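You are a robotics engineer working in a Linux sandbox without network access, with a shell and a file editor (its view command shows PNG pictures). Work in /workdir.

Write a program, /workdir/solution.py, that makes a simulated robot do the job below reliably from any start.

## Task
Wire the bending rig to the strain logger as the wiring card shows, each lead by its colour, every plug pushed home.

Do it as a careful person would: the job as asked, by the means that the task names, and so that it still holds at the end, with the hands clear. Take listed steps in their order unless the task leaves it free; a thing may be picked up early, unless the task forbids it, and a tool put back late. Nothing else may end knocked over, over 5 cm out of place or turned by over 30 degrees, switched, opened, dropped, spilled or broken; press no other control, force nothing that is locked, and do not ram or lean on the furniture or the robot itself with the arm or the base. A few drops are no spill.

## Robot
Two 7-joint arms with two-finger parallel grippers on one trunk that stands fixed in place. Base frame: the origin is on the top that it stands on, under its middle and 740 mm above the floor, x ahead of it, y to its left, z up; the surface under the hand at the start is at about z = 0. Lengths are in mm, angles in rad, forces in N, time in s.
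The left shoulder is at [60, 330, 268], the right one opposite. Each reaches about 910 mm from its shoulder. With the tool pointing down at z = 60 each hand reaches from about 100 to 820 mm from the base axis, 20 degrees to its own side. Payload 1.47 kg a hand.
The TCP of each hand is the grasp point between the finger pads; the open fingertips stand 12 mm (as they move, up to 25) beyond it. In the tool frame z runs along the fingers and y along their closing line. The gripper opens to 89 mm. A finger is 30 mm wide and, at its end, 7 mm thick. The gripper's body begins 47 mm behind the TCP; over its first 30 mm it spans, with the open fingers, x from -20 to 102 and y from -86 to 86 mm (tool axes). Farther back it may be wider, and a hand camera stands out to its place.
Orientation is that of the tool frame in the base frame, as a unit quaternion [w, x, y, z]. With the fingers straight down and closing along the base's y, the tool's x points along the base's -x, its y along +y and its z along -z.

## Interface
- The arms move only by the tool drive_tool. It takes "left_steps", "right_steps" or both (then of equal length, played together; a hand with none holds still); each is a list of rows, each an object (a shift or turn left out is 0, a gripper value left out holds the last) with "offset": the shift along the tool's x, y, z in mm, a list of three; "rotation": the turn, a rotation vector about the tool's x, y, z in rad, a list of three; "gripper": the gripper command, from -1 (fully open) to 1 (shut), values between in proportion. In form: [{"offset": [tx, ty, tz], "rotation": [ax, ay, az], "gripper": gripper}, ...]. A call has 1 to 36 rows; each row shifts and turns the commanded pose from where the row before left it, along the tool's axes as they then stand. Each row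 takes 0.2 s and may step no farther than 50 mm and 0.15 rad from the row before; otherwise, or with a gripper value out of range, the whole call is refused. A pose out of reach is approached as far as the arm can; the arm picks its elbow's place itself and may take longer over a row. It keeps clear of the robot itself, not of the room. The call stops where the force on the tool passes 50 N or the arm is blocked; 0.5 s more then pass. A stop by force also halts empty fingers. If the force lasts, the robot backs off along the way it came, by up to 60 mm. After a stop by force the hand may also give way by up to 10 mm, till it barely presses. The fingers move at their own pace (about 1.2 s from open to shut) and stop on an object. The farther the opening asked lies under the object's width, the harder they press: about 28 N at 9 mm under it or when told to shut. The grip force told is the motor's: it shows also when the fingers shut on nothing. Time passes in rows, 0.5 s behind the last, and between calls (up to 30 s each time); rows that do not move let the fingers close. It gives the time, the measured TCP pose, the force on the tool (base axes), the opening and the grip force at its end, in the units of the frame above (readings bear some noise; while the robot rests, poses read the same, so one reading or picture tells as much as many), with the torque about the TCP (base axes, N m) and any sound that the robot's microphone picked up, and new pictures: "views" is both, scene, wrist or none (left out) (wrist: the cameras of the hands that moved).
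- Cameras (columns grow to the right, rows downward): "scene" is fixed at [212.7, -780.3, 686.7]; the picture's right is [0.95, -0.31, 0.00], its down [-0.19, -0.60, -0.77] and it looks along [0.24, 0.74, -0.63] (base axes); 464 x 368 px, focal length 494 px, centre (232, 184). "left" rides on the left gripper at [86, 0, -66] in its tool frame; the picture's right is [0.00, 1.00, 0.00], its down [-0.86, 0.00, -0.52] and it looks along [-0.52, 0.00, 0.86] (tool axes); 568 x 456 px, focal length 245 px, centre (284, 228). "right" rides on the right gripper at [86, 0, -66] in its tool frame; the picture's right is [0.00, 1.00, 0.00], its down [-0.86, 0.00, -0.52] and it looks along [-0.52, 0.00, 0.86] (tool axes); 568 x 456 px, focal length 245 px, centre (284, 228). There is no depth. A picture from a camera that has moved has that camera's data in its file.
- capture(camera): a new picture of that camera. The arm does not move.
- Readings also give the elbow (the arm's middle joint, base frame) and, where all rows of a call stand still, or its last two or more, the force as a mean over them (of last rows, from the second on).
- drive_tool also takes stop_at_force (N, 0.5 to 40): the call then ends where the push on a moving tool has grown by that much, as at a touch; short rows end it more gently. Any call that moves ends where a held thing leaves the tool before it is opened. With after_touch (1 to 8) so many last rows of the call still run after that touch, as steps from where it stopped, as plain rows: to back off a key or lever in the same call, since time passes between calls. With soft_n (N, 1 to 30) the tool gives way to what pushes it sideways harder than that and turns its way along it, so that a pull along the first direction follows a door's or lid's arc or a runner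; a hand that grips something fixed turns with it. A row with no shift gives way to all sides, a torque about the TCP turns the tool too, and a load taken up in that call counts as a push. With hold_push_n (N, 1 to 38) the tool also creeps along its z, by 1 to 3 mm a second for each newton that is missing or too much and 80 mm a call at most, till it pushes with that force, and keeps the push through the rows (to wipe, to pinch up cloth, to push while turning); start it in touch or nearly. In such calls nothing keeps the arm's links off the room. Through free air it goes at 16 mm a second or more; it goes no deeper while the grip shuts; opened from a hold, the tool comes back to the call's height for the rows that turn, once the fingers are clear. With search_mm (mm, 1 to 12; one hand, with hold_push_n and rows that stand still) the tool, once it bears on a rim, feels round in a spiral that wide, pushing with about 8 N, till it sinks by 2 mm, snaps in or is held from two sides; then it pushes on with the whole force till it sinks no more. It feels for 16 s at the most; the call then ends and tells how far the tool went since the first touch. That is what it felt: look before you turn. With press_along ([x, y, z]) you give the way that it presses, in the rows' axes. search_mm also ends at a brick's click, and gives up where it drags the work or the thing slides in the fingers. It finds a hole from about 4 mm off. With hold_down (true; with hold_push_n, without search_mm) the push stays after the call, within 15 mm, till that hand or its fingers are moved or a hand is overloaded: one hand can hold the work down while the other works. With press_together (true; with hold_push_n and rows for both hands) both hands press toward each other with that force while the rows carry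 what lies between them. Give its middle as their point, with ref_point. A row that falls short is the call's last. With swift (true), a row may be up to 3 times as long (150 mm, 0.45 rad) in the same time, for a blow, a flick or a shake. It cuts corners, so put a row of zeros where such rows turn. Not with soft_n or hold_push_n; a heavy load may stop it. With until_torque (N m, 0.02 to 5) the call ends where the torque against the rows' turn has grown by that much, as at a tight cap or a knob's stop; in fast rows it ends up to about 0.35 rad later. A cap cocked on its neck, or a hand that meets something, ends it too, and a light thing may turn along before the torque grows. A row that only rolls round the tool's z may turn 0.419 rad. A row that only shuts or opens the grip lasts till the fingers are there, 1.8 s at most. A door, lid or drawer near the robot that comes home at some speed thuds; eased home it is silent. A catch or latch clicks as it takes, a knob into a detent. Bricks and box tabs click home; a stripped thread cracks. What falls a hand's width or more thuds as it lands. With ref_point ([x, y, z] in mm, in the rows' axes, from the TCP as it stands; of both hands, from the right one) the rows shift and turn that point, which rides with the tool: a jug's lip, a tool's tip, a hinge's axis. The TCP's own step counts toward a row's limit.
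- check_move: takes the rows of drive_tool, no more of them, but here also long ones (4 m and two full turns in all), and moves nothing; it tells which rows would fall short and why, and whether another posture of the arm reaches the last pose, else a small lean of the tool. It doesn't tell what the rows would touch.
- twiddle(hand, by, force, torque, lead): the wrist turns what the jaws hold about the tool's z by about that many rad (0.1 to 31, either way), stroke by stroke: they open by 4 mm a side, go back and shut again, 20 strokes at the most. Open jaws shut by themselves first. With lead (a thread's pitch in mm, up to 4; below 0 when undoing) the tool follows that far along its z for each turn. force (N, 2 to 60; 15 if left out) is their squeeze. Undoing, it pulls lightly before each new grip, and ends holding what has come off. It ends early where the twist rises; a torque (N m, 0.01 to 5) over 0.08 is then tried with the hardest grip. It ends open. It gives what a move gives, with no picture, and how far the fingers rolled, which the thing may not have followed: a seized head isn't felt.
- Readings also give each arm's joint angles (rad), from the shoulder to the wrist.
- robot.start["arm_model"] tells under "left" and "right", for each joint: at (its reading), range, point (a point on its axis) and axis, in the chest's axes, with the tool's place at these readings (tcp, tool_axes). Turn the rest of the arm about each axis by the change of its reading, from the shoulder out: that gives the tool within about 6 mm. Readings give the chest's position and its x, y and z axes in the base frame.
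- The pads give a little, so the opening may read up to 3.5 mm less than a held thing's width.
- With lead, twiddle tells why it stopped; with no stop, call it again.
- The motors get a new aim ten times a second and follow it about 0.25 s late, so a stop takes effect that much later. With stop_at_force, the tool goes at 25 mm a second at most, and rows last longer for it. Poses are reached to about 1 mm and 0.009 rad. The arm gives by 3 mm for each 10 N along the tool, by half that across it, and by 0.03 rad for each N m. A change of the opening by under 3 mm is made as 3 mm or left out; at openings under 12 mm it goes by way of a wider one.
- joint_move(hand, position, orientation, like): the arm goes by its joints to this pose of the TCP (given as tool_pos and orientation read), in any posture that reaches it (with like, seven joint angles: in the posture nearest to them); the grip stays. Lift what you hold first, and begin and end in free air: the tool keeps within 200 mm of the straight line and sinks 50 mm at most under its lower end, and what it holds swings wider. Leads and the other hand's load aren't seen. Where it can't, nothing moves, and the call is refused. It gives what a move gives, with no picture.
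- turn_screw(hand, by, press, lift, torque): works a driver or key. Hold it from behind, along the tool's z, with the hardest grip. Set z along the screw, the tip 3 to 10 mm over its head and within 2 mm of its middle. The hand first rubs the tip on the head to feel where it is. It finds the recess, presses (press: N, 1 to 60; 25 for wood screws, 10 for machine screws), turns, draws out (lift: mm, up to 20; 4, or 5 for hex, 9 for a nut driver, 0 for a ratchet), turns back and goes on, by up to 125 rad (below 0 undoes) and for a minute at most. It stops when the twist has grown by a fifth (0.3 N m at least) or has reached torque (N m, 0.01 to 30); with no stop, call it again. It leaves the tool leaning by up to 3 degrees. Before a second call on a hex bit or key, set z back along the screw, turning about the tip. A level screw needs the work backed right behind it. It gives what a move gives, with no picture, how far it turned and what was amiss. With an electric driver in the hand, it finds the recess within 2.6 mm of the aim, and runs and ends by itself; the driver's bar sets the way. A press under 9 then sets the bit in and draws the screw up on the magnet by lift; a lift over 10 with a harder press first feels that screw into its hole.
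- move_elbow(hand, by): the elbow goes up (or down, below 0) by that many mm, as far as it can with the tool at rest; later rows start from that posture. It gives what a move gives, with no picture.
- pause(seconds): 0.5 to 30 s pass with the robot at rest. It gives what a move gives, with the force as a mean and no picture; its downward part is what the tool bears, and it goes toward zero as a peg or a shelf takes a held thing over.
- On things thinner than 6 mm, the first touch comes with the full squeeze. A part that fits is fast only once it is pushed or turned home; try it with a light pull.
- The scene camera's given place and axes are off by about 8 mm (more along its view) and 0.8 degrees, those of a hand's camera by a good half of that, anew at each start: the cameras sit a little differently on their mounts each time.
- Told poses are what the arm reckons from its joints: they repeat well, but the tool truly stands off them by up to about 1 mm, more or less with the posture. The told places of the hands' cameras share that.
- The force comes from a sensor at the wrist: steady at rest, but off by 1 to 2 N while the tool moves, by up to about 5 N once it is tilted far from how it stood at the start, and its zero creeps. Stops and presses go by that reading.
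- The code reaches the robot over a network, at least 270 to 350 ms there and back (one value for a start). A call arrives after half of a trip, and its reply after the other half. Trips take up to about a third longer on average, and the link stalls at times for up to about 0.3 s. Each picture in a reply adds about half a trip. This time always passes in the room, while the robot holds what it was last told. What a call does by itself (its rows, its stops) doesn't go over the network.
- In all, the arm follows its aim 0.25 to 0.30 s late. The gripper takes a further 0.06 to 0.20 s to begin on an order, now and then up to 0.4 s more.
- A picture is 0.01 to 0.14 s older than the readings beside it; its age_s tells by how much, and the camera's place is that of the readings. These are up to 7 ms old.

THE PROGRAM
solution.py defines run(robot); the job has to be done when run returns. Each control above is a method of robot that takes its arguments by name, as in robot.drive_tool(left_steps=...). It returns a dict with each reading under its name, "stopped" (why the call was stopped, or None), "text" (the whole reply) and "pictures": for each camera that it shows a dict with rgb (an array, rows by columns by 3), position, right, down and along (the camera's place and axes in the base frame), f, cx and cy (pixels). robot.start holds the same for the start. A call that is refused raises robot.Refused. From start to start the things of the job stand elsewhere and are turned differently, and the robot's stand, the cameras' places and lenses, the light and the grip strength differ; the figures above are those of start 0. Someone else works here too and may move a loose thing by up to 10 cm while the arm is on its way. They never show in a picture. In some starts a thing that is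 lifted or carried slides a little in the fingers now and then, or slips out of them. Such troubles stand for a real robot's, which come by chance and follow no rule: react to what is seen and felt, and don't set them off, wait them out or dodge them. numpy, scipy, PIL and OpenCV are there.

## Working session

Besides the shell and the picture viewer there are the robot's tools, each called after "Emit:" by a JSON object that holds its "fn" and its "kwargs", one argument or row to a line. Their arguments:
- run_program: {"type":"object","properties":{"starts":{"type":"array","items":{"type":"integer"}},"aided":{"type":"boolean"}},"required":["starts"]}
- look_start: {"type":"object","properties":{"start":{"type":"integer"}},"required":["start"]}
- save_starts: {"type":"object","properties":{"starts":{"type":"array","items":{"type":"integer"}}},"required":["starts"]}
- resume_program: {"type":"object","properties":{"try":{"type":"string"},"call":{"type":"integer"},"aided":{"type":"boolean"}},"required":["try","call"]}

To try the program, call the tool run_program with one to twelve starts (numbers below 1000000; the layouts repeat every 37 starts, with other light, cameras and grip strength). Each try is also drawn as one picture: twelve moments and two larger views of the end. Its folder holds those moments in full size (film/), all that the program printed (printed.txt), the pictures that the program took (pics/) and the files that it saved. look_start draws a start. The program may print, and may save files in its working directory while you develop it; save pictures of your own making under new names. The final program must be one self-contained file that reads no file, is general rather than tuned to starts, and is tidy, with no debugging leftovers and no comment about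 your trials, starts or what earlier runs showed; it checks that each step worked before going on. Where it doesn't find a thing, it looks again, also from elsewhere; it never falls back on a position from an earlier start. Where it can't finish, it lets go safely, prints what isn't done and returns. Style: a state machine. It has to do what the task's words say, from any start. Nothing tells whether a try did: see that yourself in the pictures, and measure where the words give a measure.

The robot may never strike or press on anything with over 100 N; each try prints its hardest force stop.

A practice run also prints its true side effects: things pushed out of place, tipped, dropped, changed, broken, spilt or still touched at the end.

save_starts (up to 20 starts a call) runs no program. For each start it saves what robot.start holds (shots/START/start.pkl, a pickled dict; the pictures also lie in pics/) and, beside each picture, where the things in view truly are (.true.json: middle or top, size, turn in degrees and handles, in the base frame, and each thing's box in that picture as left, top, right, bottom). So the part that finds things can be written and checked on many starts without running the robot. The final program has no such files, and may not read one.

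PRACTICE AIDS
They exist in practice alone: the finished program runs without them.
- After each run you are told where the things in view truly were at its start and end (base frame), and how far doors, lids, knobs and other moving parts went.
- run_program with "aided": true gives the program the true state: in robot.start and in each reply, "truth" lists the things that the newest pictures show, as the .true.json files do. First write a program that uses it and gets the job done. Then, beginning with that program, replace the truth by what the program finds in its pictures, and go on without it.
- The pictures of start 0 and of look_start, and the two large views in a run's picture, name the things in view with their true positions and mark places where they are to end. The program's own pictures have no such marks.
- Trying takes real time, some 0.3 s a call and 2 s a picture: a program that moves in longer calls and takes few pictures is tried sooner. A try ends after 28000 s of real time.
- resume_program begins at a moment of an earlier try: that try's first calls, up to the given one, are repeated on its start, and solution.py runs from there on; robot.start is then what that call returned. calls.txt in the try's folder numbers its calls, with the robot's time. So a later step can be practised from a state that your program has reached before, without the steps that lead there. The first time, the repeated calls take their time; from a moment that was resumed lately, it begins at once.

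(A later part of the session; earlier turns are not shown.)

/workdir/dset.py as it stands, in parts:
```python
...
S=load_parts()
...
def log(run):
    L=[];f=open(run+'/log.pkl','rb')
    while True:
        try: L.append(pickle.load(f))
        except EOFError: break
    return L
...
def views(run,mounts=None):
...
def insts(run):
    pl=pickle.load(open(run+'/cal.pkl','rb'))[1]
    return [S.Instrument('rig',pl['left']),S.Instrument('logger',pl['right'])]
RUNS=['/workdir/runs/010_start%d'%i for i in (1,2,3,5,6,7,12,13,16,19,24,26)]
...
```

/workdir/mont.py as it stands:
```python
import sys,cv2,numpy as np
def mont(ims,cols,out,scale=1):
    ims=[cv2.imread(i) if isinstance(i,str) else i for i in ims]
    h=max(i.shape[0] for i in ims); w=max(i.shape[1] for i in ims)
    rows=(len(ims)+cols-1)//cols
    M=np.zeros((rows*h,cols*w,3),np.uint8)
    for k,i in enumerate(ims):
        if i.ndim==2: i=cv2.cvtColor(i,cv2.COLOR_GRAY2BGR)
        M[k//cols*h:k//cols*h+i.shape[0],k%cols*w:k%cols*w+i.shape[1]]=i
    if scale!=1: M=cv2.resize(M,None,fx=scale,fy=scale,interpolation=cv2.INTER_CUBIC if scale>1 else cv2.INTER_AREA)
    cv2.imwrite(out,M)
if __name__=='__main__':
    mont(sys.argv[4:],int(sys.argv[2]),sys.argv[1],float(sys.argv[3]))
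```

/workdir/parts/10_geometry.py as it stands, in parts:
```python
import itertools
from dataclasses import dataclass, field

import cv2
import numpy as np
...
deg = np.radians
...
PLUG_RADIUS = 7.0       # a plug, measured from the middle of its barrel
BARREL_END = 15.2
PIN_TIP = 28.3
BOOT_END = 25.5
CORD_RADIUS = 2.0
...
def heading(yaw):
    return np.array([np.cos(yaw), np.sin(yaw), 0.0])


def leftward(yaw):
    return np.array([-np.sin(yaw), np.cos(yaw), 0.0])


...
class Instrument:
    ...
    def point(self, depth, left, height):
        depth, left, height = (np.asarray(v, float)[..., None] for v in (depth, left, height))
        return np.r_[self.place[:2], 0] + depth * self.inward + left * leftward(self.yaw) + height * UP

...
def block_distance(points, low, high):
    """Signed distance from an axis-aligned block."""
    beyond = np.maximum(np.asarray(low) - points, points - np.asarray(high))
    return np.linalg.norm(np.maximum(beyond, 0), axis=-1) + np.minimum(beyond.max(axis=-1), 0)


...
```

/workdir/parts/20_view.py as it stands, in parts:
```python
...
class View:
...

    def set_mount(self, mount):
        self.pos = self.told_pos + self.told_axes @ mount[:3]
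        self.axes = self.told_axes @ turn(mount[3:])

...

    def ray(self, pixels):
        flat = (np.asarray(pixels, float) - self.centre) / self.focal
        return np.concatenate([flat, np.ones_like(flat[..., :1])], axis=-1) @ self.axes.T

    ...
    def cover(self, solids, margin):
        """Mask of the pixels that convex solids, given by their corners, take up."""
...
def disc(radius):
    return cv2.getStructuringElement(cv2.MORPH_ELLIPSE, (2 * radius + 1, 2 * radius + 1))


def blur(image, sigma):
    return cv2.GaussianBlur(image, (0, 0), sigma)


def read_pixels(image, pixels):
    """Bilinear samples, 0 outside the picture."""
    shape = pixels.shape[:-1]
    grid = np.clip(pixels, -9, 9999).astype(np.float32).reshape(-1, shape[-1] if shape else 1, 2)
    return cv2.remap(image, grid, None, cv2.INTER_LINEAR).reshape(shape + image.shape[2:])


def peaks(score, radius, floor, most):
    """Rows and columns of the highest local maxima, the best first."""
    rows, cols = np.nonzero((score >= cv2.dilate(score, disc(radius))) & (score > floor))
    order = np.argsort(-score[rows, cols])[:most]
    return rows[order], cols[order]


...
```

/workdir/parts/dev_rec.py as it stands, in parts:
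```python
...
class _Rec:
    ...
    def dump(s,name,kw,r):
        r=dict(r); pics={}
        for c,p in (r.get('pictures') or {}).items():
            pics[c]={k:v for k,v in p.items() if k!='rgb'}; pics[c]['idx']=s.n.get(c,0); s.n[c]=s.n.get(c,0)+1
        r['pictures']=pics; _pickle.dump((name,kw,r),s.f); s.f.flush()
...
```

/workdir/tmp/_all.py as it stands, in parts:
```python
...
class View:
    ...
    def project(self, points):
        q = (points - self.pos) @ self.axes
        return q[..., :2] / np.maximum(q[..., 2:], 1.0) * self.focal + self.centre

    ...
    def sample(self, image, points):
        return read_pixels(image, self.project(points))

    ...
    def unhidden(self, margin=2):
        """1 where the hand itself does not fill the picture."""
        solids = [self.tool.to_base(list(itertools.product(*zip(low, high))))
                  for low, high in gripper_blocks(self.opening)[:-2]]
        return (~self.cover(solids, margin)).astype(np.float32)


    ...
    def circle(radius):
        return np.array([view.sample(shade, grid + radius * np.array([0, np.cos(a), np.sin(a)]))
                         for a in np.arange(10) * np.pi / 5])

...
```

View /workdir/tmp/m.png

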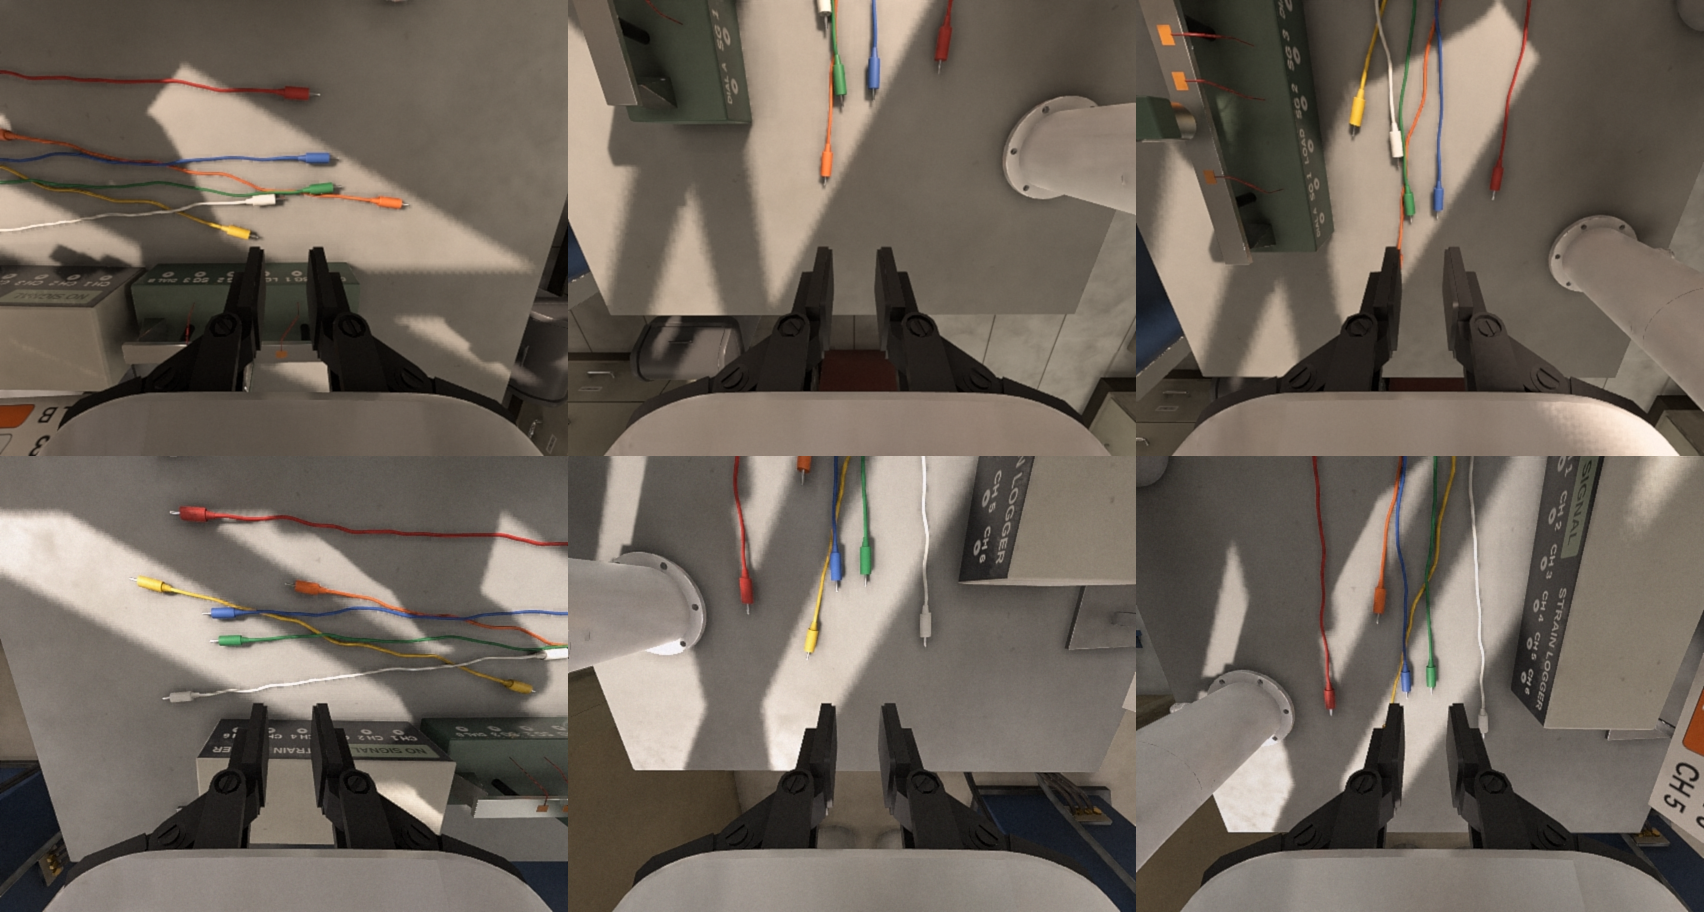

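```bash
cd /workdir && python3 - <<'E'
from dset import *
from mont import mont
ims=[]
for r in RUNS:
    V=views(r)
    ims.append([v['file'] for v in V if v['tag']=='survey' and v['hand']=='right'][0])
mont(ims,4,'tmp/m.png',0.8)
ims=[]
for r in RUNS:
    V=views(r)
    for v in [v for v in V if v['tag']=='plug white'][:2]:
        ims.append(cv2.imread(v['file'])[40:300,170:400])
mont(ims,8,'tmp/m2.png',1)
E
```

```text
(no output)
```

View /workdir/tmp/m.png

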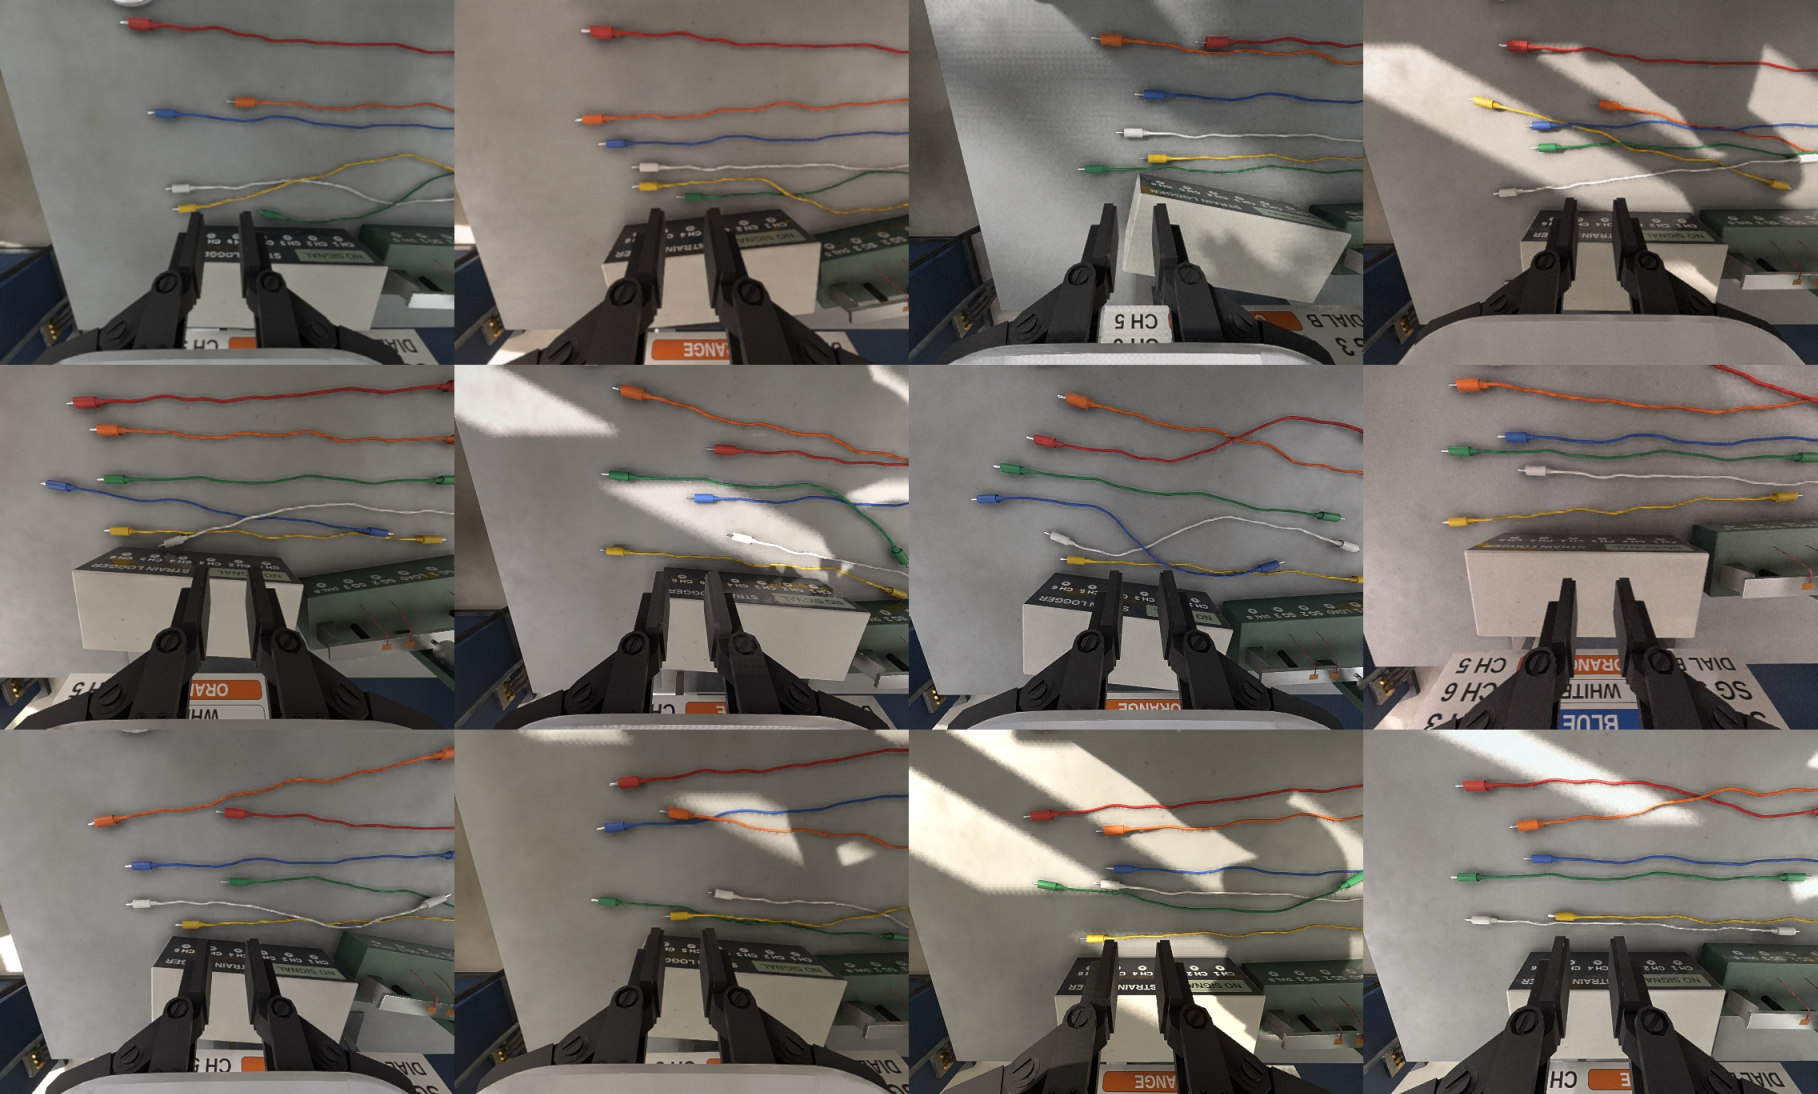

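View /workdir/tmp/m2.png

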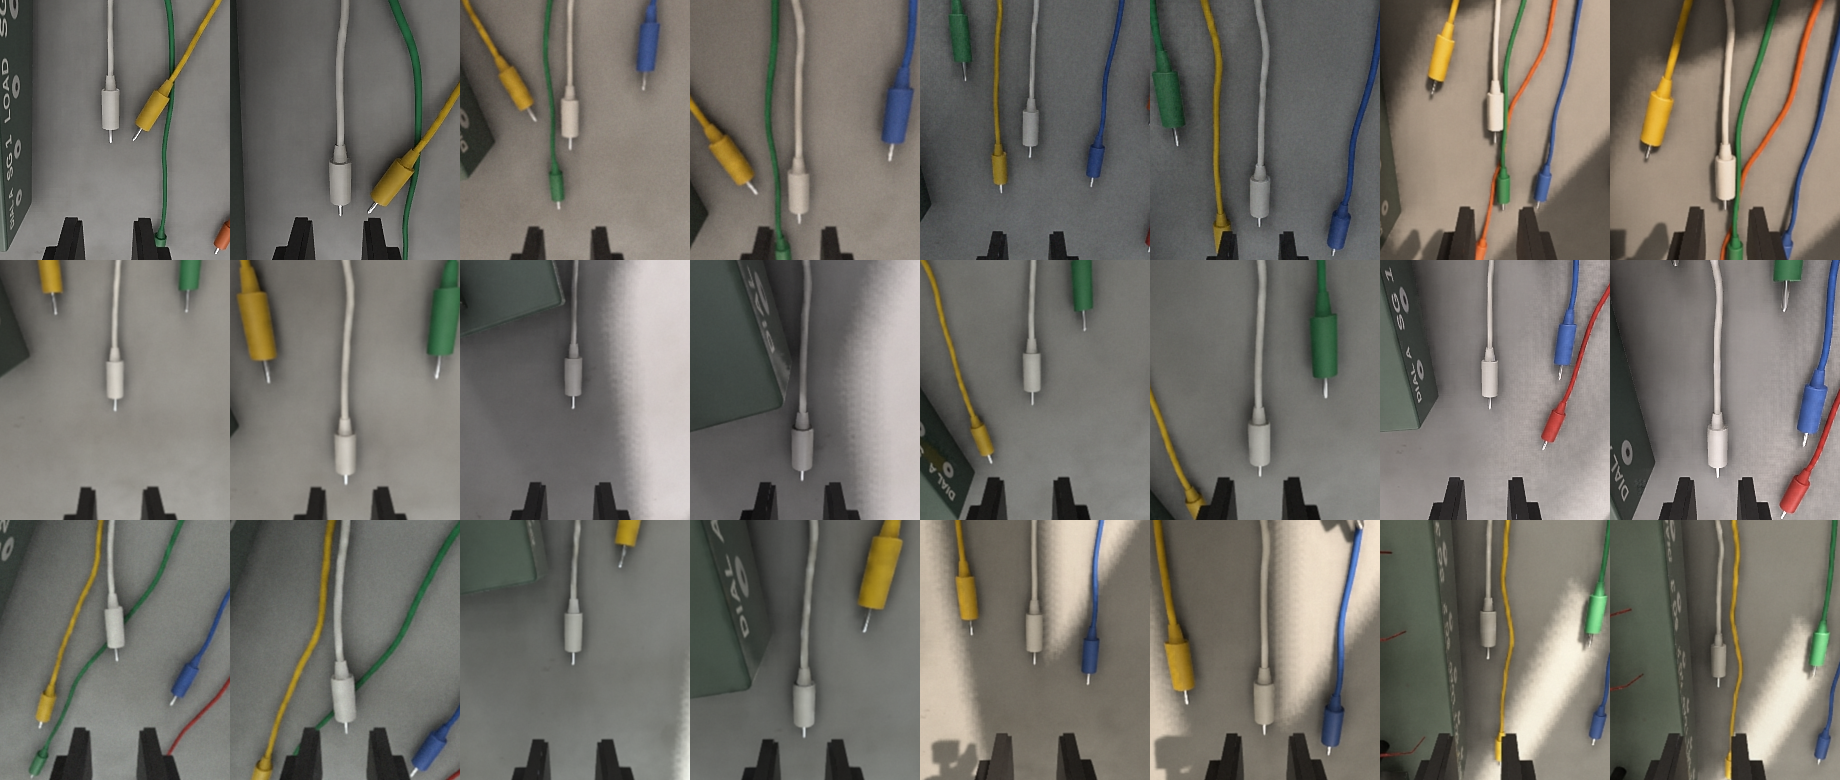

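```bash
cd /workdir && python3 - <<'E'
from dset import *
st={}
for r in RUNS:
    V=views(r)
    for d in V:
        if not (d['tag']=='survey' or d['tag'].startswith('plug')): continue
        v=d['view']; un=v.unhidden()
        x,y=np.meshgrid(np.arange(130,340,6.),np.arange(-450,450,6.)); g=np.dstack([x,y,0*x])
        ok=v.sample(un,g)>.99; c=v.sample(v.rgb,g)[ok]
        if len(c)<20: continue
        wb=np.median(c/c.mean(1,keepdims=True),0); st.setdefault('wb',[]).append(wb*100)
        hsv=cv2.cvtColor((v.rgb/wb/255).astype(np.float32),cv2.COLOR_RGB2HSV)
        st.setdefault('tableS',[]).append(np.percentile(v.sample(hsv[...,1],g)[ok],[50,70,80])*100)
        for t in d['truth']:
            if 'plug' in t['name']:
                p=np.array([t['centre']])
                if v.sample(un,p)[0]<.99: continue
                u=np.round(v.project(p)[0]).astype(int); h=hsv[u[1],u[0]]
                st.setdefault(t['name'],[]).append([(h[0]+60)%360-60,h[1]*100,h[2]*100])
for k,a in st.items(): print(k,len(a),*np.percentile(a,[0,3,10,50,90,97,100],axis=0).T,sep='\n   ')
E
```

```text
wb
   268
   [ 98.7  99.2 100.2 102.9 107.3 111.  111.5]
   [ 98.4  98.9  99.2 100.5 101.5 101.7 101.9]
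   [ 88.   88.5  92.   96.6  98.8 100.3 100.8]
tableS
   268
   [0.4 0.8 1.  1.3 1.8 2.1 2.7]
   [ 0.5  1.1  1.3  1.8  2.8  3.3 10. ]
   [ 0.6  1.4  1.6  2.4  3.6  4.9 11.7]
green plug
   205
   [135.3 137.7 139.1 141.9 144.4 145.7 147.2]
   [15.4 28.6 33.7 43.  50.5 52.4 54. ]
   [29.1 31.3 34.2 43.9 65.8 80.1 98.5]
red plug
   198
   [-2.   0.6  1.1  2.1  3.3  3.7  4.1]
   [43.4 50.9 56.2 61.8 64.6 66.1 67.2]
   [31.3 39.1 43.5 54.6 66.8 85.9 94.5]
yellow plug
   218
   [43.2 43.9 44.3 45.8 53.4 62.9 69.6]
   [22.4 38.9 50.2 69.4 74.9 76.8 79. ]
   [37.3 50.7 56.4 67.4 90.7 95.  98.5]
blue plug
   216
   [211.4 220.3 221.1 222.7 224.  224.6 226.1]
   [20.3 44.2 50.7 56.5 59.5 60.4 62.8]
   [ 40.1  42.1  45.4  54.7  82.8  92.8 104.4]
white plug
   225
   [-59.9 -19.7  12.3  74.4 223.4 274.3 295. ]
   [ 0.   0.2  0.5  1.1  2.8  8.7 13.7]
   [ 44.4  53.9  56.2  69.9  88.2 103.  104.3]
orange plug
   23
   [16.1 16.4 17.3 18.8 21.2 21.4 21.5]
   [54.6 57.9 63.1 67.9 71.5 72.  72.3]
   [58.3 60.5 65.  74.1 91.1 94.  96.3]
```

```bash
cd /workdir && cat > parts/30_plugs.py <<'E'


# ---------------------------------------------------------------- plugs and cords

HUES = {"red": (-25, 10.5), "orange": (10.5, 34), "yellow": (34, 85), "green": (110, 175), "blue": (195, 255)}
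COLOURS = (*HUES, "white")


def colour_maps(rgb):
    """For each lead colour a picture in which that colour stands out bright."""
    rgb = blur(rgb, 0.5) + 3
    level = rgb.mean(axis=2)
    tint = rgb / level[..., None]
    greyish = (np.ptp(tint, axis=2) < 0.3) & (level > 60) & (level < 235)
    if greyish.any():
        rgb = rgb / np.median(tint[greyish], axis=0)
    hue = (cv2.cvtColor(rgb / 255, cv2.COLOR_RGB2HSV)[..., 0] + 60) % 360 - 60
    strength = np.ptp(rgb, axis=2) / (rgb.max(axis=2) + 40)
    maps = {colour: strength * ((hue > low) & (hue <= high)) for colour, (low, high) in HUES.items()}
    return {**maps, "white": 0.6 * np.log(rgb.min(axis=2) + 10), "any": strength}


@dataclass
class Plug:
    """The middle of a plug's barrel and the way that its pin points."""
    centre: np.ndarray
    axis: np.ndarray
    score: float = 0.0

    @property
    def yaw(self):
        return np.arctan2(self.axis[1], self.axis[0])

    def along(self, distance):
        return self.centre + np.multiply.outer(distance, self.axis)

    def distance(self, points):
        along = (points - self.centre) @ self.axis
        radial = np.linalg.norm(points - self.along(along), axis=-1)
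        q = np.stack([along, radial], axis=-1)
        return np.minimum(block_distance(q, (-BARREL_END, -99), (BARREL_END, PLUG_RADIUS)),
                          block_distance(q, (-BOOT_END, -99), (PIN_TIP, 3)))

    def corners(self):
        across = leftward(self.yaw)
        return np.array([self.along(a) + b * across + c * np.cross(self.axis, across)
                         for a, b, c in itertools.product((-BOOT_END, BARREL_END), (-8, 8), (-8, 8))])


def unit(vectors):
    return vectors / np.maximum(np.linalg.norm(vectors, axis=-1, keepdims=True), 1e-9)


def outline_probes(step):
    """Pairs of points just in and outside a plug's outline, four pairs for each of its parts.

    A point is (along the axis, sideways, bulge of a rim).
    """
    flank = np.array([2.0, 5.5, 9.0, 12.5])
    parts = [[((end * a, side * (PLUG_RADIUS - step), 0), (end * a, side * (PLUG_RADIUS + step), 0)) for a in flank]
             for end in (1, -1) for side in (1, -1)]
    for end, sideways in ((1, (-4.6, -3.2, 3.2, 4.6)), (-1, (-5.9, -5.2, 5.2, 5.9))):
        parts.append([tuple((end * (BARREL_END + out * 1.3 * step), s, end * np.sqrt(PLUG_RADIUS ** 2 - s * s))
                            for out in (-1, 1)) for s in sideways])
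    parts.append([((a, side * 2, 0), (a, side * 14, 0)) for a in (-8, 8) for side in (1, -1)])
    parts.append([((a, 0, -2), (a - 3, side * 8, -2)) for a in (-20, -23) for side in (1, -1)])
    parts.append([((a, 0, 0), (a, side * 5.5, 0)) for a in (-31, -37) for side in (1, -1)])
    return np.array(parts)


def plug_evidence(view, colour, centres, axes, step):
    """How clearly each part of the outline shows (-1 to 1), for many supposed plugs at once."""
    sight = unit(centres - view.pos)
    sideways = unit(np.cross(axes, sight))
    bulge = np.cross(axes, sideways) * np.sign(np.sum(axes * sight, axis=1, keepdims=True))
    probes = outline_probes(step)
    points = centres[:, None] + probes.reshape(-1, 3) @ np.stack([axes, sideways, bulge], axis=1)
    pixels = view.project(points).reshape(len(centres), *probes.shape[:3], 2)
    values = read_pixels(view.colours[colour], pixels)
    rise = (values[..., 0] - values[..., 1]) * view.within(pixels).all(axis=-1)
    return (rise / (np.abs(rise) + 0.08)).mean(axis=2)


def climb(merit, start, steps, rounds):
    """Pattern search for the highest merit, which is asked of many trial vectors at once."""
    best, steps = np.asarray(start, float), np.asarray(steps, float)
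    moves = np.array(list(itertools.product((0, -1, 1), repeat=len(best))))
    for _ in range(rounds):
        merits = merit(best + moves * steps)
        if merits.argmax() == 0:
            steps = steps / 2
        else:
            best = best + moves[merits.argmax()] * steps
    return best, merits.max()


def lying_plugs(view, colour, solids, middle, reach):
    """Plugs of one colour that lie within reach of middle, the clearest first."""
    grain = 2.0
    x, y = np.meshgrid(np.arange(max(middle[0] - reach, 40), min(middle[0] + reach, 640), grain),
                       np.arange(middle[1] - reach, middle[1] + reach, grain))
    grid = np.dstack([x, y, np.full_like(x, PLUG_RADIUS)])
    free = view.sample(view.unhidden() * ~view.cover(solids, 1), grid) > 0.99
    flat = view.sample(view.colours[colour], grid)
    blobs = cv2.morphologyEx(flat, cv2.MORPH_OPEN, disc(2))
    if colour == "white":
        blobs -= cv2.morphologyEx(flat, cv2.MORPH_OPEN, disc(6))
    rows, cols = peaks(blur(blobs * free, 2.0) * free, 5, 0.012 if colour == "white" else 0.06,
                       40 if colour == "white" else 8)

    def merit(trials, step):
        centres = np.column_stack([trials[:, :2], np.full(len(trials), PLUG_RADIUS)])
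        axes = np.column_stack([np.cos(trials[:, 2]), np.sin(trials[:, 2]), np.zeros(len(trials))])
        parts = np.sort(plug_evidence(view, colour, centres, axes, step), axis=1)
        return parts @ np.array([2, 2, 2, 1, 1, 1, 1, 1, 1]) / 12

    offsets = np.array([[*(along * heading(yaw) + side * leftward(yaw))[:2], yaw]
                        for yaw in np.arange(30) * deg(12) for along in (-8, -4, 0, 4, 8) for side in (-1.5, 1.5)])
    rough = []
    for spot in grid[rows, cols]:
        trials = offsets + [*spot[:2], 0]
        merits = merit(trials, 3.0)
        rough.append((merits.max(), trials[merits.argmax()]))
    found = []
    for _, start in sorted(rough, key=lambda entry: -entry[0])[:5]:
        step = max(1.4, 1.3 * np.linalg.norm(np.r_[start[:2], 0] - view.pos) / view.focal)
        for flip in (0, np.pi):
            best, score = climb(lambda trials: merit(trials, step), start + [0, 0, flip], (1.5, 1.5, deg(5)), 12)
            found.append(Plug(np.r_[best[:2], PLUG_RADIUS], heading(best[2]), score))
    kept = []
    for plug in sorted(found, key=lambda plug: -plug.score):
        if plug.score > 0.1 and all(np.linalg.norm(plug.centre - other.centre) > 25 for other in kept):
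            kept.append(plug)
    return kept
E
python3 - <<'E'
import re
s=open('/workdir/parts/20_view.py').read()
s=s.replace('''    def set_mount(self, mount):''','''    @cached_property
    def colours(self):
        return colour_maps(self.rgb)

    def set_mount(self, mount):''',1)
s=s.replace('''    def ray(self, pixels):''','''    def within(self, pixels):
        return ((pixels >= 0) & (pixels <= np.array(self.rgb.shape[1::-1]) - 1)).all(axis=-1)

    def ray(self, pixels):''',1)
s=s.replace('''    shape = pixels.shape[:-1]
    grid = np.clip(pixels, -9, 9999).astype(np.float32).reshape(-1, shape[-1] if shape else 1, 2)
''','''    shape = pixels.shape[:-1]
    grid = np.clip(pixels, -9, 9999).astype(np.float32).reshape(shape[0] if shape else 1, -1, 2)
''',1)
open('/workdir/parts/20_view.py','w').write(s)
s=open('/workdir/parts/10_geometry.py').read()
s=s.replace("from dataclasses import dataclass, field\n","from dataclasses import dataclass, field\nfrom functools import cached_property\n")
open('/workdir/parts/10_geometry.py','w').write(s)
E
cat > t_det.py <<'E'
from dset import *
import time
from multiprocessing import Pool
def one(r):
    cv2.setNumThreads(1)
    V=views(r); I=insts(r); solids=[c for i in I for c in i.corners()]
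    T={}
    for d in V:
        for t in d['truth'] or []:
            if 'plug' in t['name']:
                c=t['name'].split()[0]; L=T.setdefault(c,[])
                L[:]=[o for o in L if np.linalg.norm(np.subtract(o['centre'],t['centre']))>40]+[t]
    out=[]
    for d in V:
        if not (d['tag']=='survey' or d['tag'].startswith('plug')): continue
        v=d['view']; free=v.unhidden()*~v.cover(solids,1)
        for c in S.COLOURS:
            t0=time.time()
            F=S.lying_plugs(v,c,solids,v.pos,400 if d['tag']=='survey' else 200); dt=time.time()-t0
            tr=[t for t in d['truth'] if t['name']==c+' plug']; tr+=[t for t in T.get(c,[]) if all(np.linalg.norm(np.subtract(o['centre'],t['centre']))>40 for o in tr)]
            used=set()
            for t in tr:
                p=np.array(t['centre']); m=[k for k,f in enumerate(F) if np.linalg.norm(f.centre-p)<12]
                vis=v.sample(free,p+np.array([[0,0,0],[0,22,0],[0,-22,0],[8,0,0],[-8,0,0]])).min()>.99 and np.abs(p-v.pos)[:2].max()<(380 if d['tag']=='survey' else 180)
                if m:
                    f=F[m[0]]; used.add(m[0]); e=f.along(1.5)-p
                    other=[o for o in tr if o is not t]
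                    good=(f.axis[1]*(p[1]-(other[0]['centre'][1] if other else 0)))>0
                    out.append(dict(kind='hit',vis=vis,run=r,k=d['k'],tag=d['tag'],c=c,score=f.score,ea=e@f.axis,el=e@S.leftward(f.yaw),ey=(np.degrees(f.yaw)-90-t['yaw']+90)%180-90,good=good,dt=dt,p=p,z=v.tool.pos[2],off=np.linalg.norm((p-v.tool.pos)[:2])))
                elif vis: out.append(dict(kind='miss',run=r,k=d['k'],tag=d['tag'],c=c,p=p,px=v.project(p),file=d['file']))
            if len(tr)==2:
              for k,f in enumerate(F):
                if k not in used: out.append(dict(kind='false',run=r,k=d['k'],tag=d['tag'],c=c,score=f.score,p=f.centre,px=v.project(f.centre),file=d['file']))
    return out
if __name__=='__main__':
    O=sum(Pool(2).map(one,RUNS),[]); pickle.dump(O,open('tmp/det.pkl','wb'))
    for c in S.COLOURS:
        H=[o for o in O if o['c']==c and o['kind']=='hit' and o['vis']]
        print(c,'hits',len(H),'wrongdir',sum(not o['good'] for o in H),'miss',sum(o['c']==c and o['kind']=='miss' for o in O),'score',np.percentile([o['score']*100 for o in H],[0,2,10,50]),'false',np.sort([o['score']*100 for o in O if o['c']==c and o['kind']=='false'])[::-1][:8],'dt %.2f'%np.mean([o['dt'] for o in H]))
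        for nm,G in (('survey',[o for o in H if o['tag']=='survey']),('close',[o for o in H if o['tag']=='plug '+c and o['off']<40])):
            if G: print('   ',nm,*[(k,np.percentile([o[k]*(100 if k=='score' else 1) for o in G],[0,10,50,90,100])) for k in ('ea','el','ey','score')])
E
time python3 t_det.py | sed 's/array//g'
```

```text
red hits 140 wrongdir 0 miss 0 score [70.7 79.2 81.2 83.1] false [45.3 44.6 42.1 41.2 41.1 40.2 39.8 38.4] dt 0.10
    survey ('ea', ([-2. , -1.2, -0.5,  0.5,  1.3])) ('el', ([-2.1, -1.1, -0. ,  1.1,  2.3])) ('ey', ([-0.8, -0.4,  0.6,  2.1,  9.9])) ('score', ([77.4, 80.7, 82.9, 83.8, 84.9]))
    close ('ea', ([-1.3, -0.8, -0.3,  0.2,  0.7])) ('el', ([-0.9, -0.8, -0.1,  1.6,  2. ])) ('ey', ([-0.2,  0. ,  0.9, 10.2, 10.6])) ('score', ([82.3, 82.4, 83.2, 84. , 84.6]))
orange hits 40 wrongdir 0 miss 0 score [57.9 62.7 81.2 84.9] false [51.7 42.5 40.6 38.4 34.4 30.1 26.4 21.7] dt 0.02
    survey ('ea', ([-1.7, -1.3, -0.9,  0.2,  0.4])) ('el', ([-1.8, -1.5, -0.5,  1. ,  1.2])) ('ey', ([-6.5, -3.3,  0.3,  1.4,  1.5])) ('score', ([64.1, 81.6, 84.8, 86.5, 87.3]))
yellow hits 187 wrongdir 0 miss 0 score [63.4 68.  81.  84.4] false [57.5 54.8 52.9 51.4 50.3 48.6 47.1 45.9] dt 0.02
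    survey ('ea', ([-3.3, -1.6, -0.5,  0.5,  2. ])) ('el', ([-1.5, -0.9,  0.1,  1. ,  2.9])) ('ey', ([-2. , -1.1, -0.2,  1. ,  1.8])) ('score', ([65.2, 80.7, 83.3, 84.9, 86.2]))
    close ('ea', ([-1.3, -0.8, -0.2,  0.4,  1.1])) ('el', ([-0.9, -0.6, -0. ,  1. ,  2.1])) ('ey', ([-1.5, -1.1, -0.1,  0.6,  0.9])) ('score', ([81.4, 83.6, 85.1, 86.3, 86.8]))
green hits 161 wrongdir 0 miss 0 score [55.3 70.5 72.9 76.5] false [51.3 39.5 39.2] dt 0.02
    survey ('ea', ([-2.6, -1.3, -0.1,  1.1,  1.6])) ('el', ([-1.6, -1.1, -0.2,  1. ,  2.7])) ('ey', ([-2.8, -0.6,  0.3,  1.1,  2.4])) ('score', ([70.8, 73.2, 75.8, 78.2, 80.1]))
    close ('ea', ([-1.1, -0.7, -0.1,  0.6,  1.1])) ('el', ([-1.3, -0.9, -0.1,  0.6,  2.2])) ('ey', ([-4.3, -1.2, -0.1,  1. ,  1.5])) ('score', ([72. , 74.7, 77.7, 79.4, 81.5]))
blue hits 171 wrongdir 0 miss 0 score [61.2 74.5 77.5 80.8] false [49.4 47.5 47.4 47.  46.3 46.3 46.  44.5] dt 0.02
    survey ('ea', ([-2.2, -1.3, -0.2,  0.6,  2.2])) ('el', ([-1.6, -1.1, -0. ,  1. ,  2.7])) ('ey', ([-2.4, -1.1, -0.3,  0.5,  1.1])) ('score', ([73.6, 77.1, 80.1, 82.3, 83.5]))
    close ('ea', ([-1.3, -0.8, -0.1,  0.5,  0.8])) ('el', ([-1. , -0.6, -0.1,  0.7,  2.2])) ('ey', ([-2.5, -0.9, -0.2,  0.5,  0.7])) ('score', ([79.4, 79.9, 81.5, 83.3, 84.2]))
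white hits 179 wrongdir 1 miss 7 score [55.2 60.2 66.8 77.6] false [71.7 70.2 70.2 69.8 69.1 68.9 67.8 67.6] dt 0.09
    survey ('ea', ([-3.1, -0.8,  0.1,  2. ,  8.5])) ('el', ([-3.7, -1.4, -0.4,  1.1,  1.9])) ('ey', ([-2.2, -1.4, -0.2,  1.2,  4.6])) ('score', ([60.3, 71.5, 77.9, 80.7, 84. ]))
    close ('ea', ([-1.6, -0.4,  0.3,  1.3,  3. ])) ('el', ([-1.3, -0.8, -0.1,  0.8,  1.8])) ('ey', ([-2.6, -1.6, -0.1,  0.9,  5.2])) ('score', ([58.9, 68.1, 78.1, 81.1, 85.9]))
real	0m39.390s
user	1m12.758s
sys	0m1.863s
```

```bash
cd /workdir && cat > t_show.py <<'E'
from dset import *
from mont import mont
O=pickle.load(open('tmp/det.pkl','rb'))
F=sorted([o for o in O if o['c']=='white' and o['kind']=='false'],key=lambda o:-o['score'])[:int(sys.argv[1])]+[o for o in O if o['kind']=='miss']
ims=[]
for o in F:
    im=cv2.copyMakeBorder(cv2.imread(o['file']),50,50,50,50,0); u,v=np.round(o['px']).astype(int)+50
    c=cv2.resize(im[v-45:v+45,u-45:u+45],None,fx=2,fy=2); cv2.circle(c,(90,90),2,(0,0,255),-1)
    cv2.putText(c,'%s %s %d'%(o['run'][-2:],o['k'],o.get('score',0)*100),(2,12),0,.45,(0,255,255)); ims.append(c)
mont(ims,10,'tmp/m.png')
E
python3 t_show.py 33
```

```text
(no output)
```

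View /workdir/tmp/m.png

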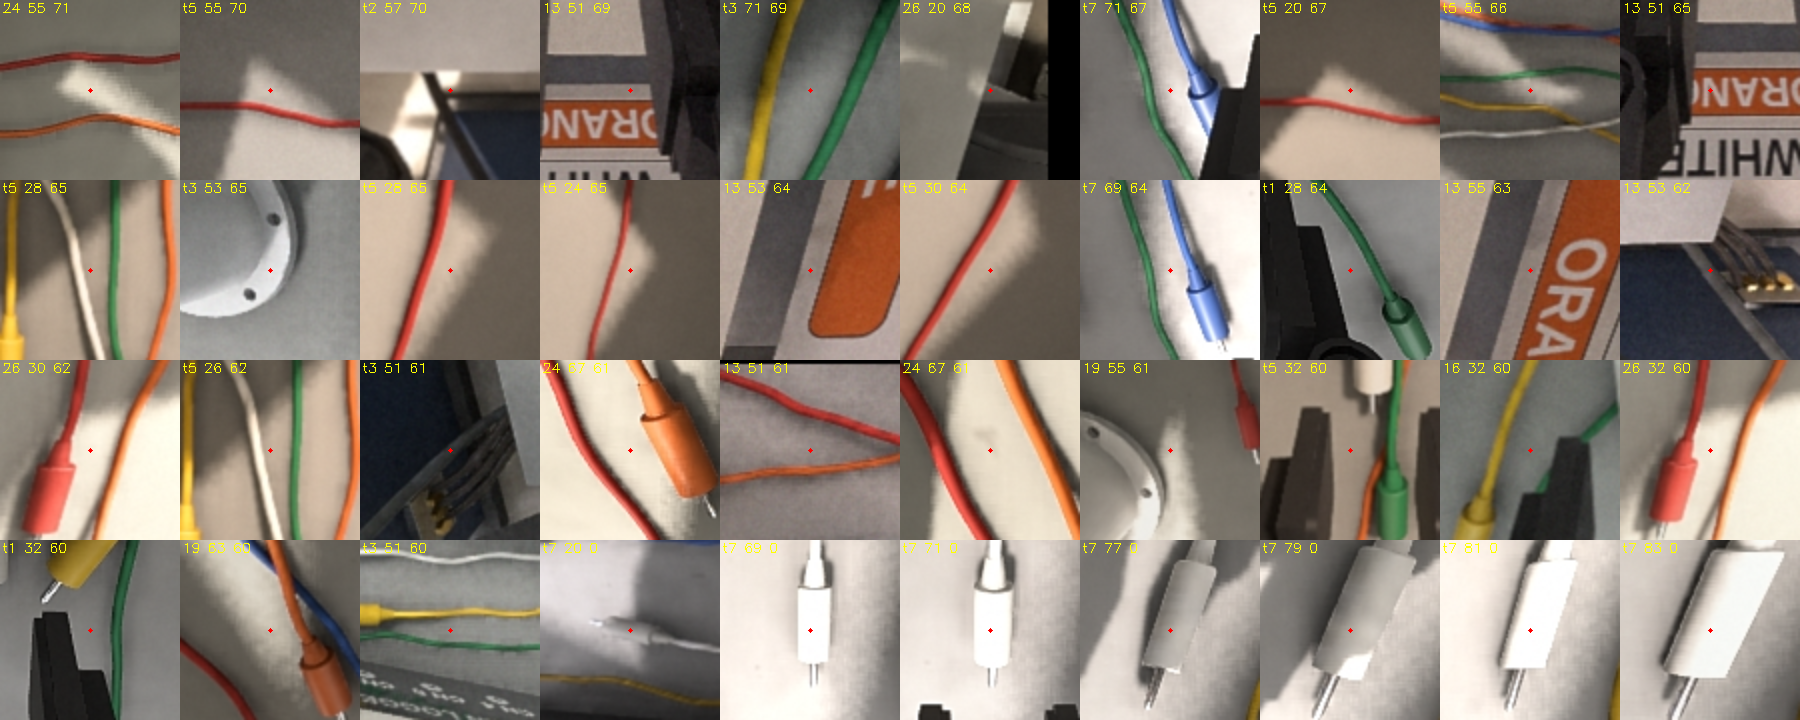

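```bash
cd /workdir && python3 - <<'E'
s=open('parts/30_plugs.py').read()
s=s.replace('''    rgb = blur(rgb, 0.5) + 3
    level = rgb.mean(axis=2)
''','''    rgb = blur(rgb, 0.5) + 3
    level = rgb.mean(axis=2)
    light = 0.45 * np.log(level + 10) - 0.2 * np.log(285 - level)
''')
s=s.replace('''    return {**maps, "white": 0.6 * np.log(rgb.min(axis=2) + 10), "any": strength}
''','''    plain = cv2.erode(((strength < 0.13) & (level > 50)).astype(np.float32), disc(1))
    filling = (blur(light * plain, 4) + 1e-3 * light) / (blur(plain, 4) + 1e-3)
    return {**maps, "white": np.where(plain > 0, light, np.minimum(filling, light + 0.25) - 0.02)}
''')
a=s.index('def lying_plugs')
s=s[:a]+'''def follow_cord(view, colour, plug, length):
    """Points along the cord that leaves a lying plug, and how clearly it shows at each."""
    stride, bends = 6.0, deg([0, -7, 7, -15, 15])
    ways = plug.along(np.array([[-BOOT_END]]))
    shown, yaws, totals = np.zeros((1, 0)), np.array([plug.yaw + np.pi]), np.zeros(1)
    for count in range(int(length / stride)):
        parent = np.repeat(np.arange(len(ways)), len(bends))
        bend = np.tile(bends, len(ways))
        yaws = yaws[parent] + bend
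        points = ways[parent, -1] + stride * heading(yaws)
        points[:, 2] = max(PLUG_RADIUS - 0.5 * count, CORD_RADIUS + 1)
        sideways = unit(np.cross(heading(yaws), points - view.pos)) * (CORD_RADIUS + 1.5 * view.grain(points[0]))
        pixels = view.project(points[:, None] + sideways[:, None] * np.array([[0], [1], [-1]]))
        values = read_pixels(view.colours[colour], pixels)
        ridge = np.maximum(values[:, 0] - values[:, 1:].max(axis=1), 0) * view.within(pixels).all(axis=1)
        ridge = ridge / (ridge + 0.05)
        totals = totals[parent] + ridge - 1.5 * bend ** 2
        keep = np.argsort(-totals)[:40]
        ways = np.concatenate([ways[parent], points[:, None]], axis=1)[keep]
        shown = np.column_stack([shown[parent], ridge])[keep]
        yaws, totals = yaws[keep], totals[keep]
    return ways[0, 1:], shown[0]


def pin_evidence(view, plug):
    """How clearly a thin line, bright or dark, continues the barrel (0 to 1)."""
    sideways = unit(np.cross(plug.axis, plug.centre - view.pos))
    step = 1.2 + view.grain(plug.centre)
    across = np.add.outer([-0.8, 0, 0.8], [0, step, -step])
    points = plug.along(np.arange(20.0, 28.0))[:, None, None] + across[..., None] * sideways
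    values = np.log(view.sample(view.rgb, points).mean(axis=-1) + 20)
    rises = values[..., :1] - values[..., 1:]
    line = np.maximum(np.maximum(rises.min(axis=2), -rises.max(axis=2)).max(axis=1), 0)
    return (line / (line + 0.08)).mean()


def lying_plugs(view, colour, solids, middle, reach):
    """Plugs of one colour that lie within reach of middle, the clearest first."""
    x, y = np.meshgrid(np.arange(max(middle[0] - reach, 40), min(middle[0] + reach, 640), 2.0),
                       np.arange(middle[1] - reach, middle[1] + reach, 2.0))
    grid = np.dstack([x, y, np.full_like(x, PLUG_RADIUS)])
    free = view.sample(view.unhidden() * ~view.cover(solids, 1), grid) > 0.99
    flat = view.sample(view.colours[colour], grid)
    if colour == "white":
        slopes = np.array(np.gradient(blur(flat, 0.6))) * cv2.erode(free.astype(np.uint8), disc(2))
        slopes /= np.hypot(*slopes) + 0.03
        blobs = -blur(np.gradient(slopes[0], axis=0) + np.gradient(slopes[1], axis=1), 3.0)
        rows, cols = peaks(blobs * free, 4, 0.015, 40)
    else:
        rows, cols = peaks(blur(cv2.morphologyEx(flat, cv2.MORPH_OPEN, disc(2)) * free, 2.0) * free, 5, 0.06, 8)

    def merit(trials, step):
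        centres = np.column_stack([trials[:, :2], np.full(len(trials), PLUG_RADIUS)])
        parts = np.sort(plug_evidence(view, colour, centres, heading(trials[:, 2]), step), axis=1)
        return parts @ np.array([2, 2, 2, 1, 1, 1, 1, 1, 1]) / 12

    offsets = np.array([[*(along * heading(yaw) + side * leftward(yaw))[:2], yaw]
                        for yaw in np.arange(30) * deg(12) for along in (-8, -4, 0, 4, 8) for side in (-1.5, 1.5)])
    rough = []
    for spot in grid[rows, cols]:
        trials = offsets + [*spot[:2], 0]
        merits = merit(trials, 2.5)
        rough.append((merits.max(), trials[merits.argmax()]))
    found = []
    for _, start in sorted(rough, key=lambda entry: -entry[0])[:7]:
        step = max(1.2, 1.2 * view.grain(np.r_[start[:2], 0]))
        for flip in (0, np.pi):
            best, outline = climb(lambda trials: merit(trials, step), start + [0, 0, flip], (1.5, 1.5, deg(5)), 12)
            if outline > 0.15:
                plug = Plug(np.r_[best[:2], PLUG_RADIUS], heading(best[2]))
                plug.f = outline, follow_cord(view, colour, plug, 60)[1].mean(), pin_evidence(view, plug)
                plug.score = np.dot(plug.f, [0.55, 0.3, 0.15])
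                found.append(plug)
    kept = []
    for plug in sorted(found, key=lambda plug: -plug.score):
        if all(np.linalg.norm(plug.centre - other.centre) > 25 for other in kept):
            kept.append(plug)
    return kept
'''
open('parts/30_plugs.py','w').write(s)
s=open('parts/10_geometry.py').read()
s=s.replace("return np.array([np.cos(yaw), np.sin(yaw), 0.0])","return np.stack([np.cos(yaw), np.sin(yaw), np.zeros_like(yaw)], axis=-1)")
s=s.replace("return np.array([-np.sin(yaw), np.cos(yaw), 0.0])","return heading(yaw + np.pi / 2)")
open('parts/10_geometry.py','w').write(s)
s=open('parts/20_view.py').read()
s=s.replace('''    def within(self''','''    def grain(self, point):
        """The size of a pixel at that point."""
        return max((point - self.pos) @ self.axes[:, 2], 1.0) / self.focal

    def within(self''',1)
open('parts/20_view.py','w').write(s)
s=open('t_det.py').read()
s=s.replace("score=f.score,","score=f.score,f=getattr(f,'f',0),").replace("good=good,","good=good,px=v.project(p),file=d['file'],").replace("[0,22,0],[0,-22,0]","[0,35,0],[0,-35,0]")
open('t_det.py','w').write(s)
s=open('t_show.py').read()
s=s.replace("+[o for o in O if o['kind']=='miss']","+sorted([o for o in O if o['c']=='white' and o['kind']=='hit' and o['vis']],key=lambda o:o['score'])[:10]+[o for o in O if o['kind']=='miss']").replace("; ims.append(c)","; cv2.putText(c,str(np.round(np.array(o.get('f',0))*100)),(2,172),0,.45,(0,255,255)); ims.append(c)")
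open('t_show.py','w').write(s)
E
time python3 t_det.py | sed 's/array//g' | grep -A2 -E "^white|hits" | grep -E "hits|XXX" ; python3 t_show.py 10
```

```text
red hits 135 wrongdir 0 miss 0 score [58.7 61.  71.3 83.8] false [54.2 52.  51.  49.  45.8 45.3 44.6 44.6] dt 0.10
orange hits 36 wrongdir 0 miss 0 score [64.4 65.6 72.  83.1] false [50.9 42.7 42.  40.4 37.3 27.3 26.8 25.3] dt 0.03
yellow hits 171 wrongdir 0 miss 0 score [57.2 67.  76.5 84.5] false [59.6 58.8 58.8 58.6 58.1 57.6 57.5 57.3] dt 0.04
green hits 154 wrongdir 0 miss 0 score [54.6 56.1 71.3 78.9] false [48.7 42.5] dt 0.03
blue hits 163 wrongdir 0 miss 0 score [55.2 60.4 74.8 82.1] false [59.1 48.4 47.9 47.8 47.7 46.8 46.7 45.8] dt 0.03
white hits 171 wrongdir 0 miss 3 score [43.4 53.8 64.6 79. ] false [65.4 64.6 63.5 63.1 62.1 61.7 61.1 61.1] dt 0.15
real	0m51.388s
user	1m35.390s
sys	0m1.085s
```

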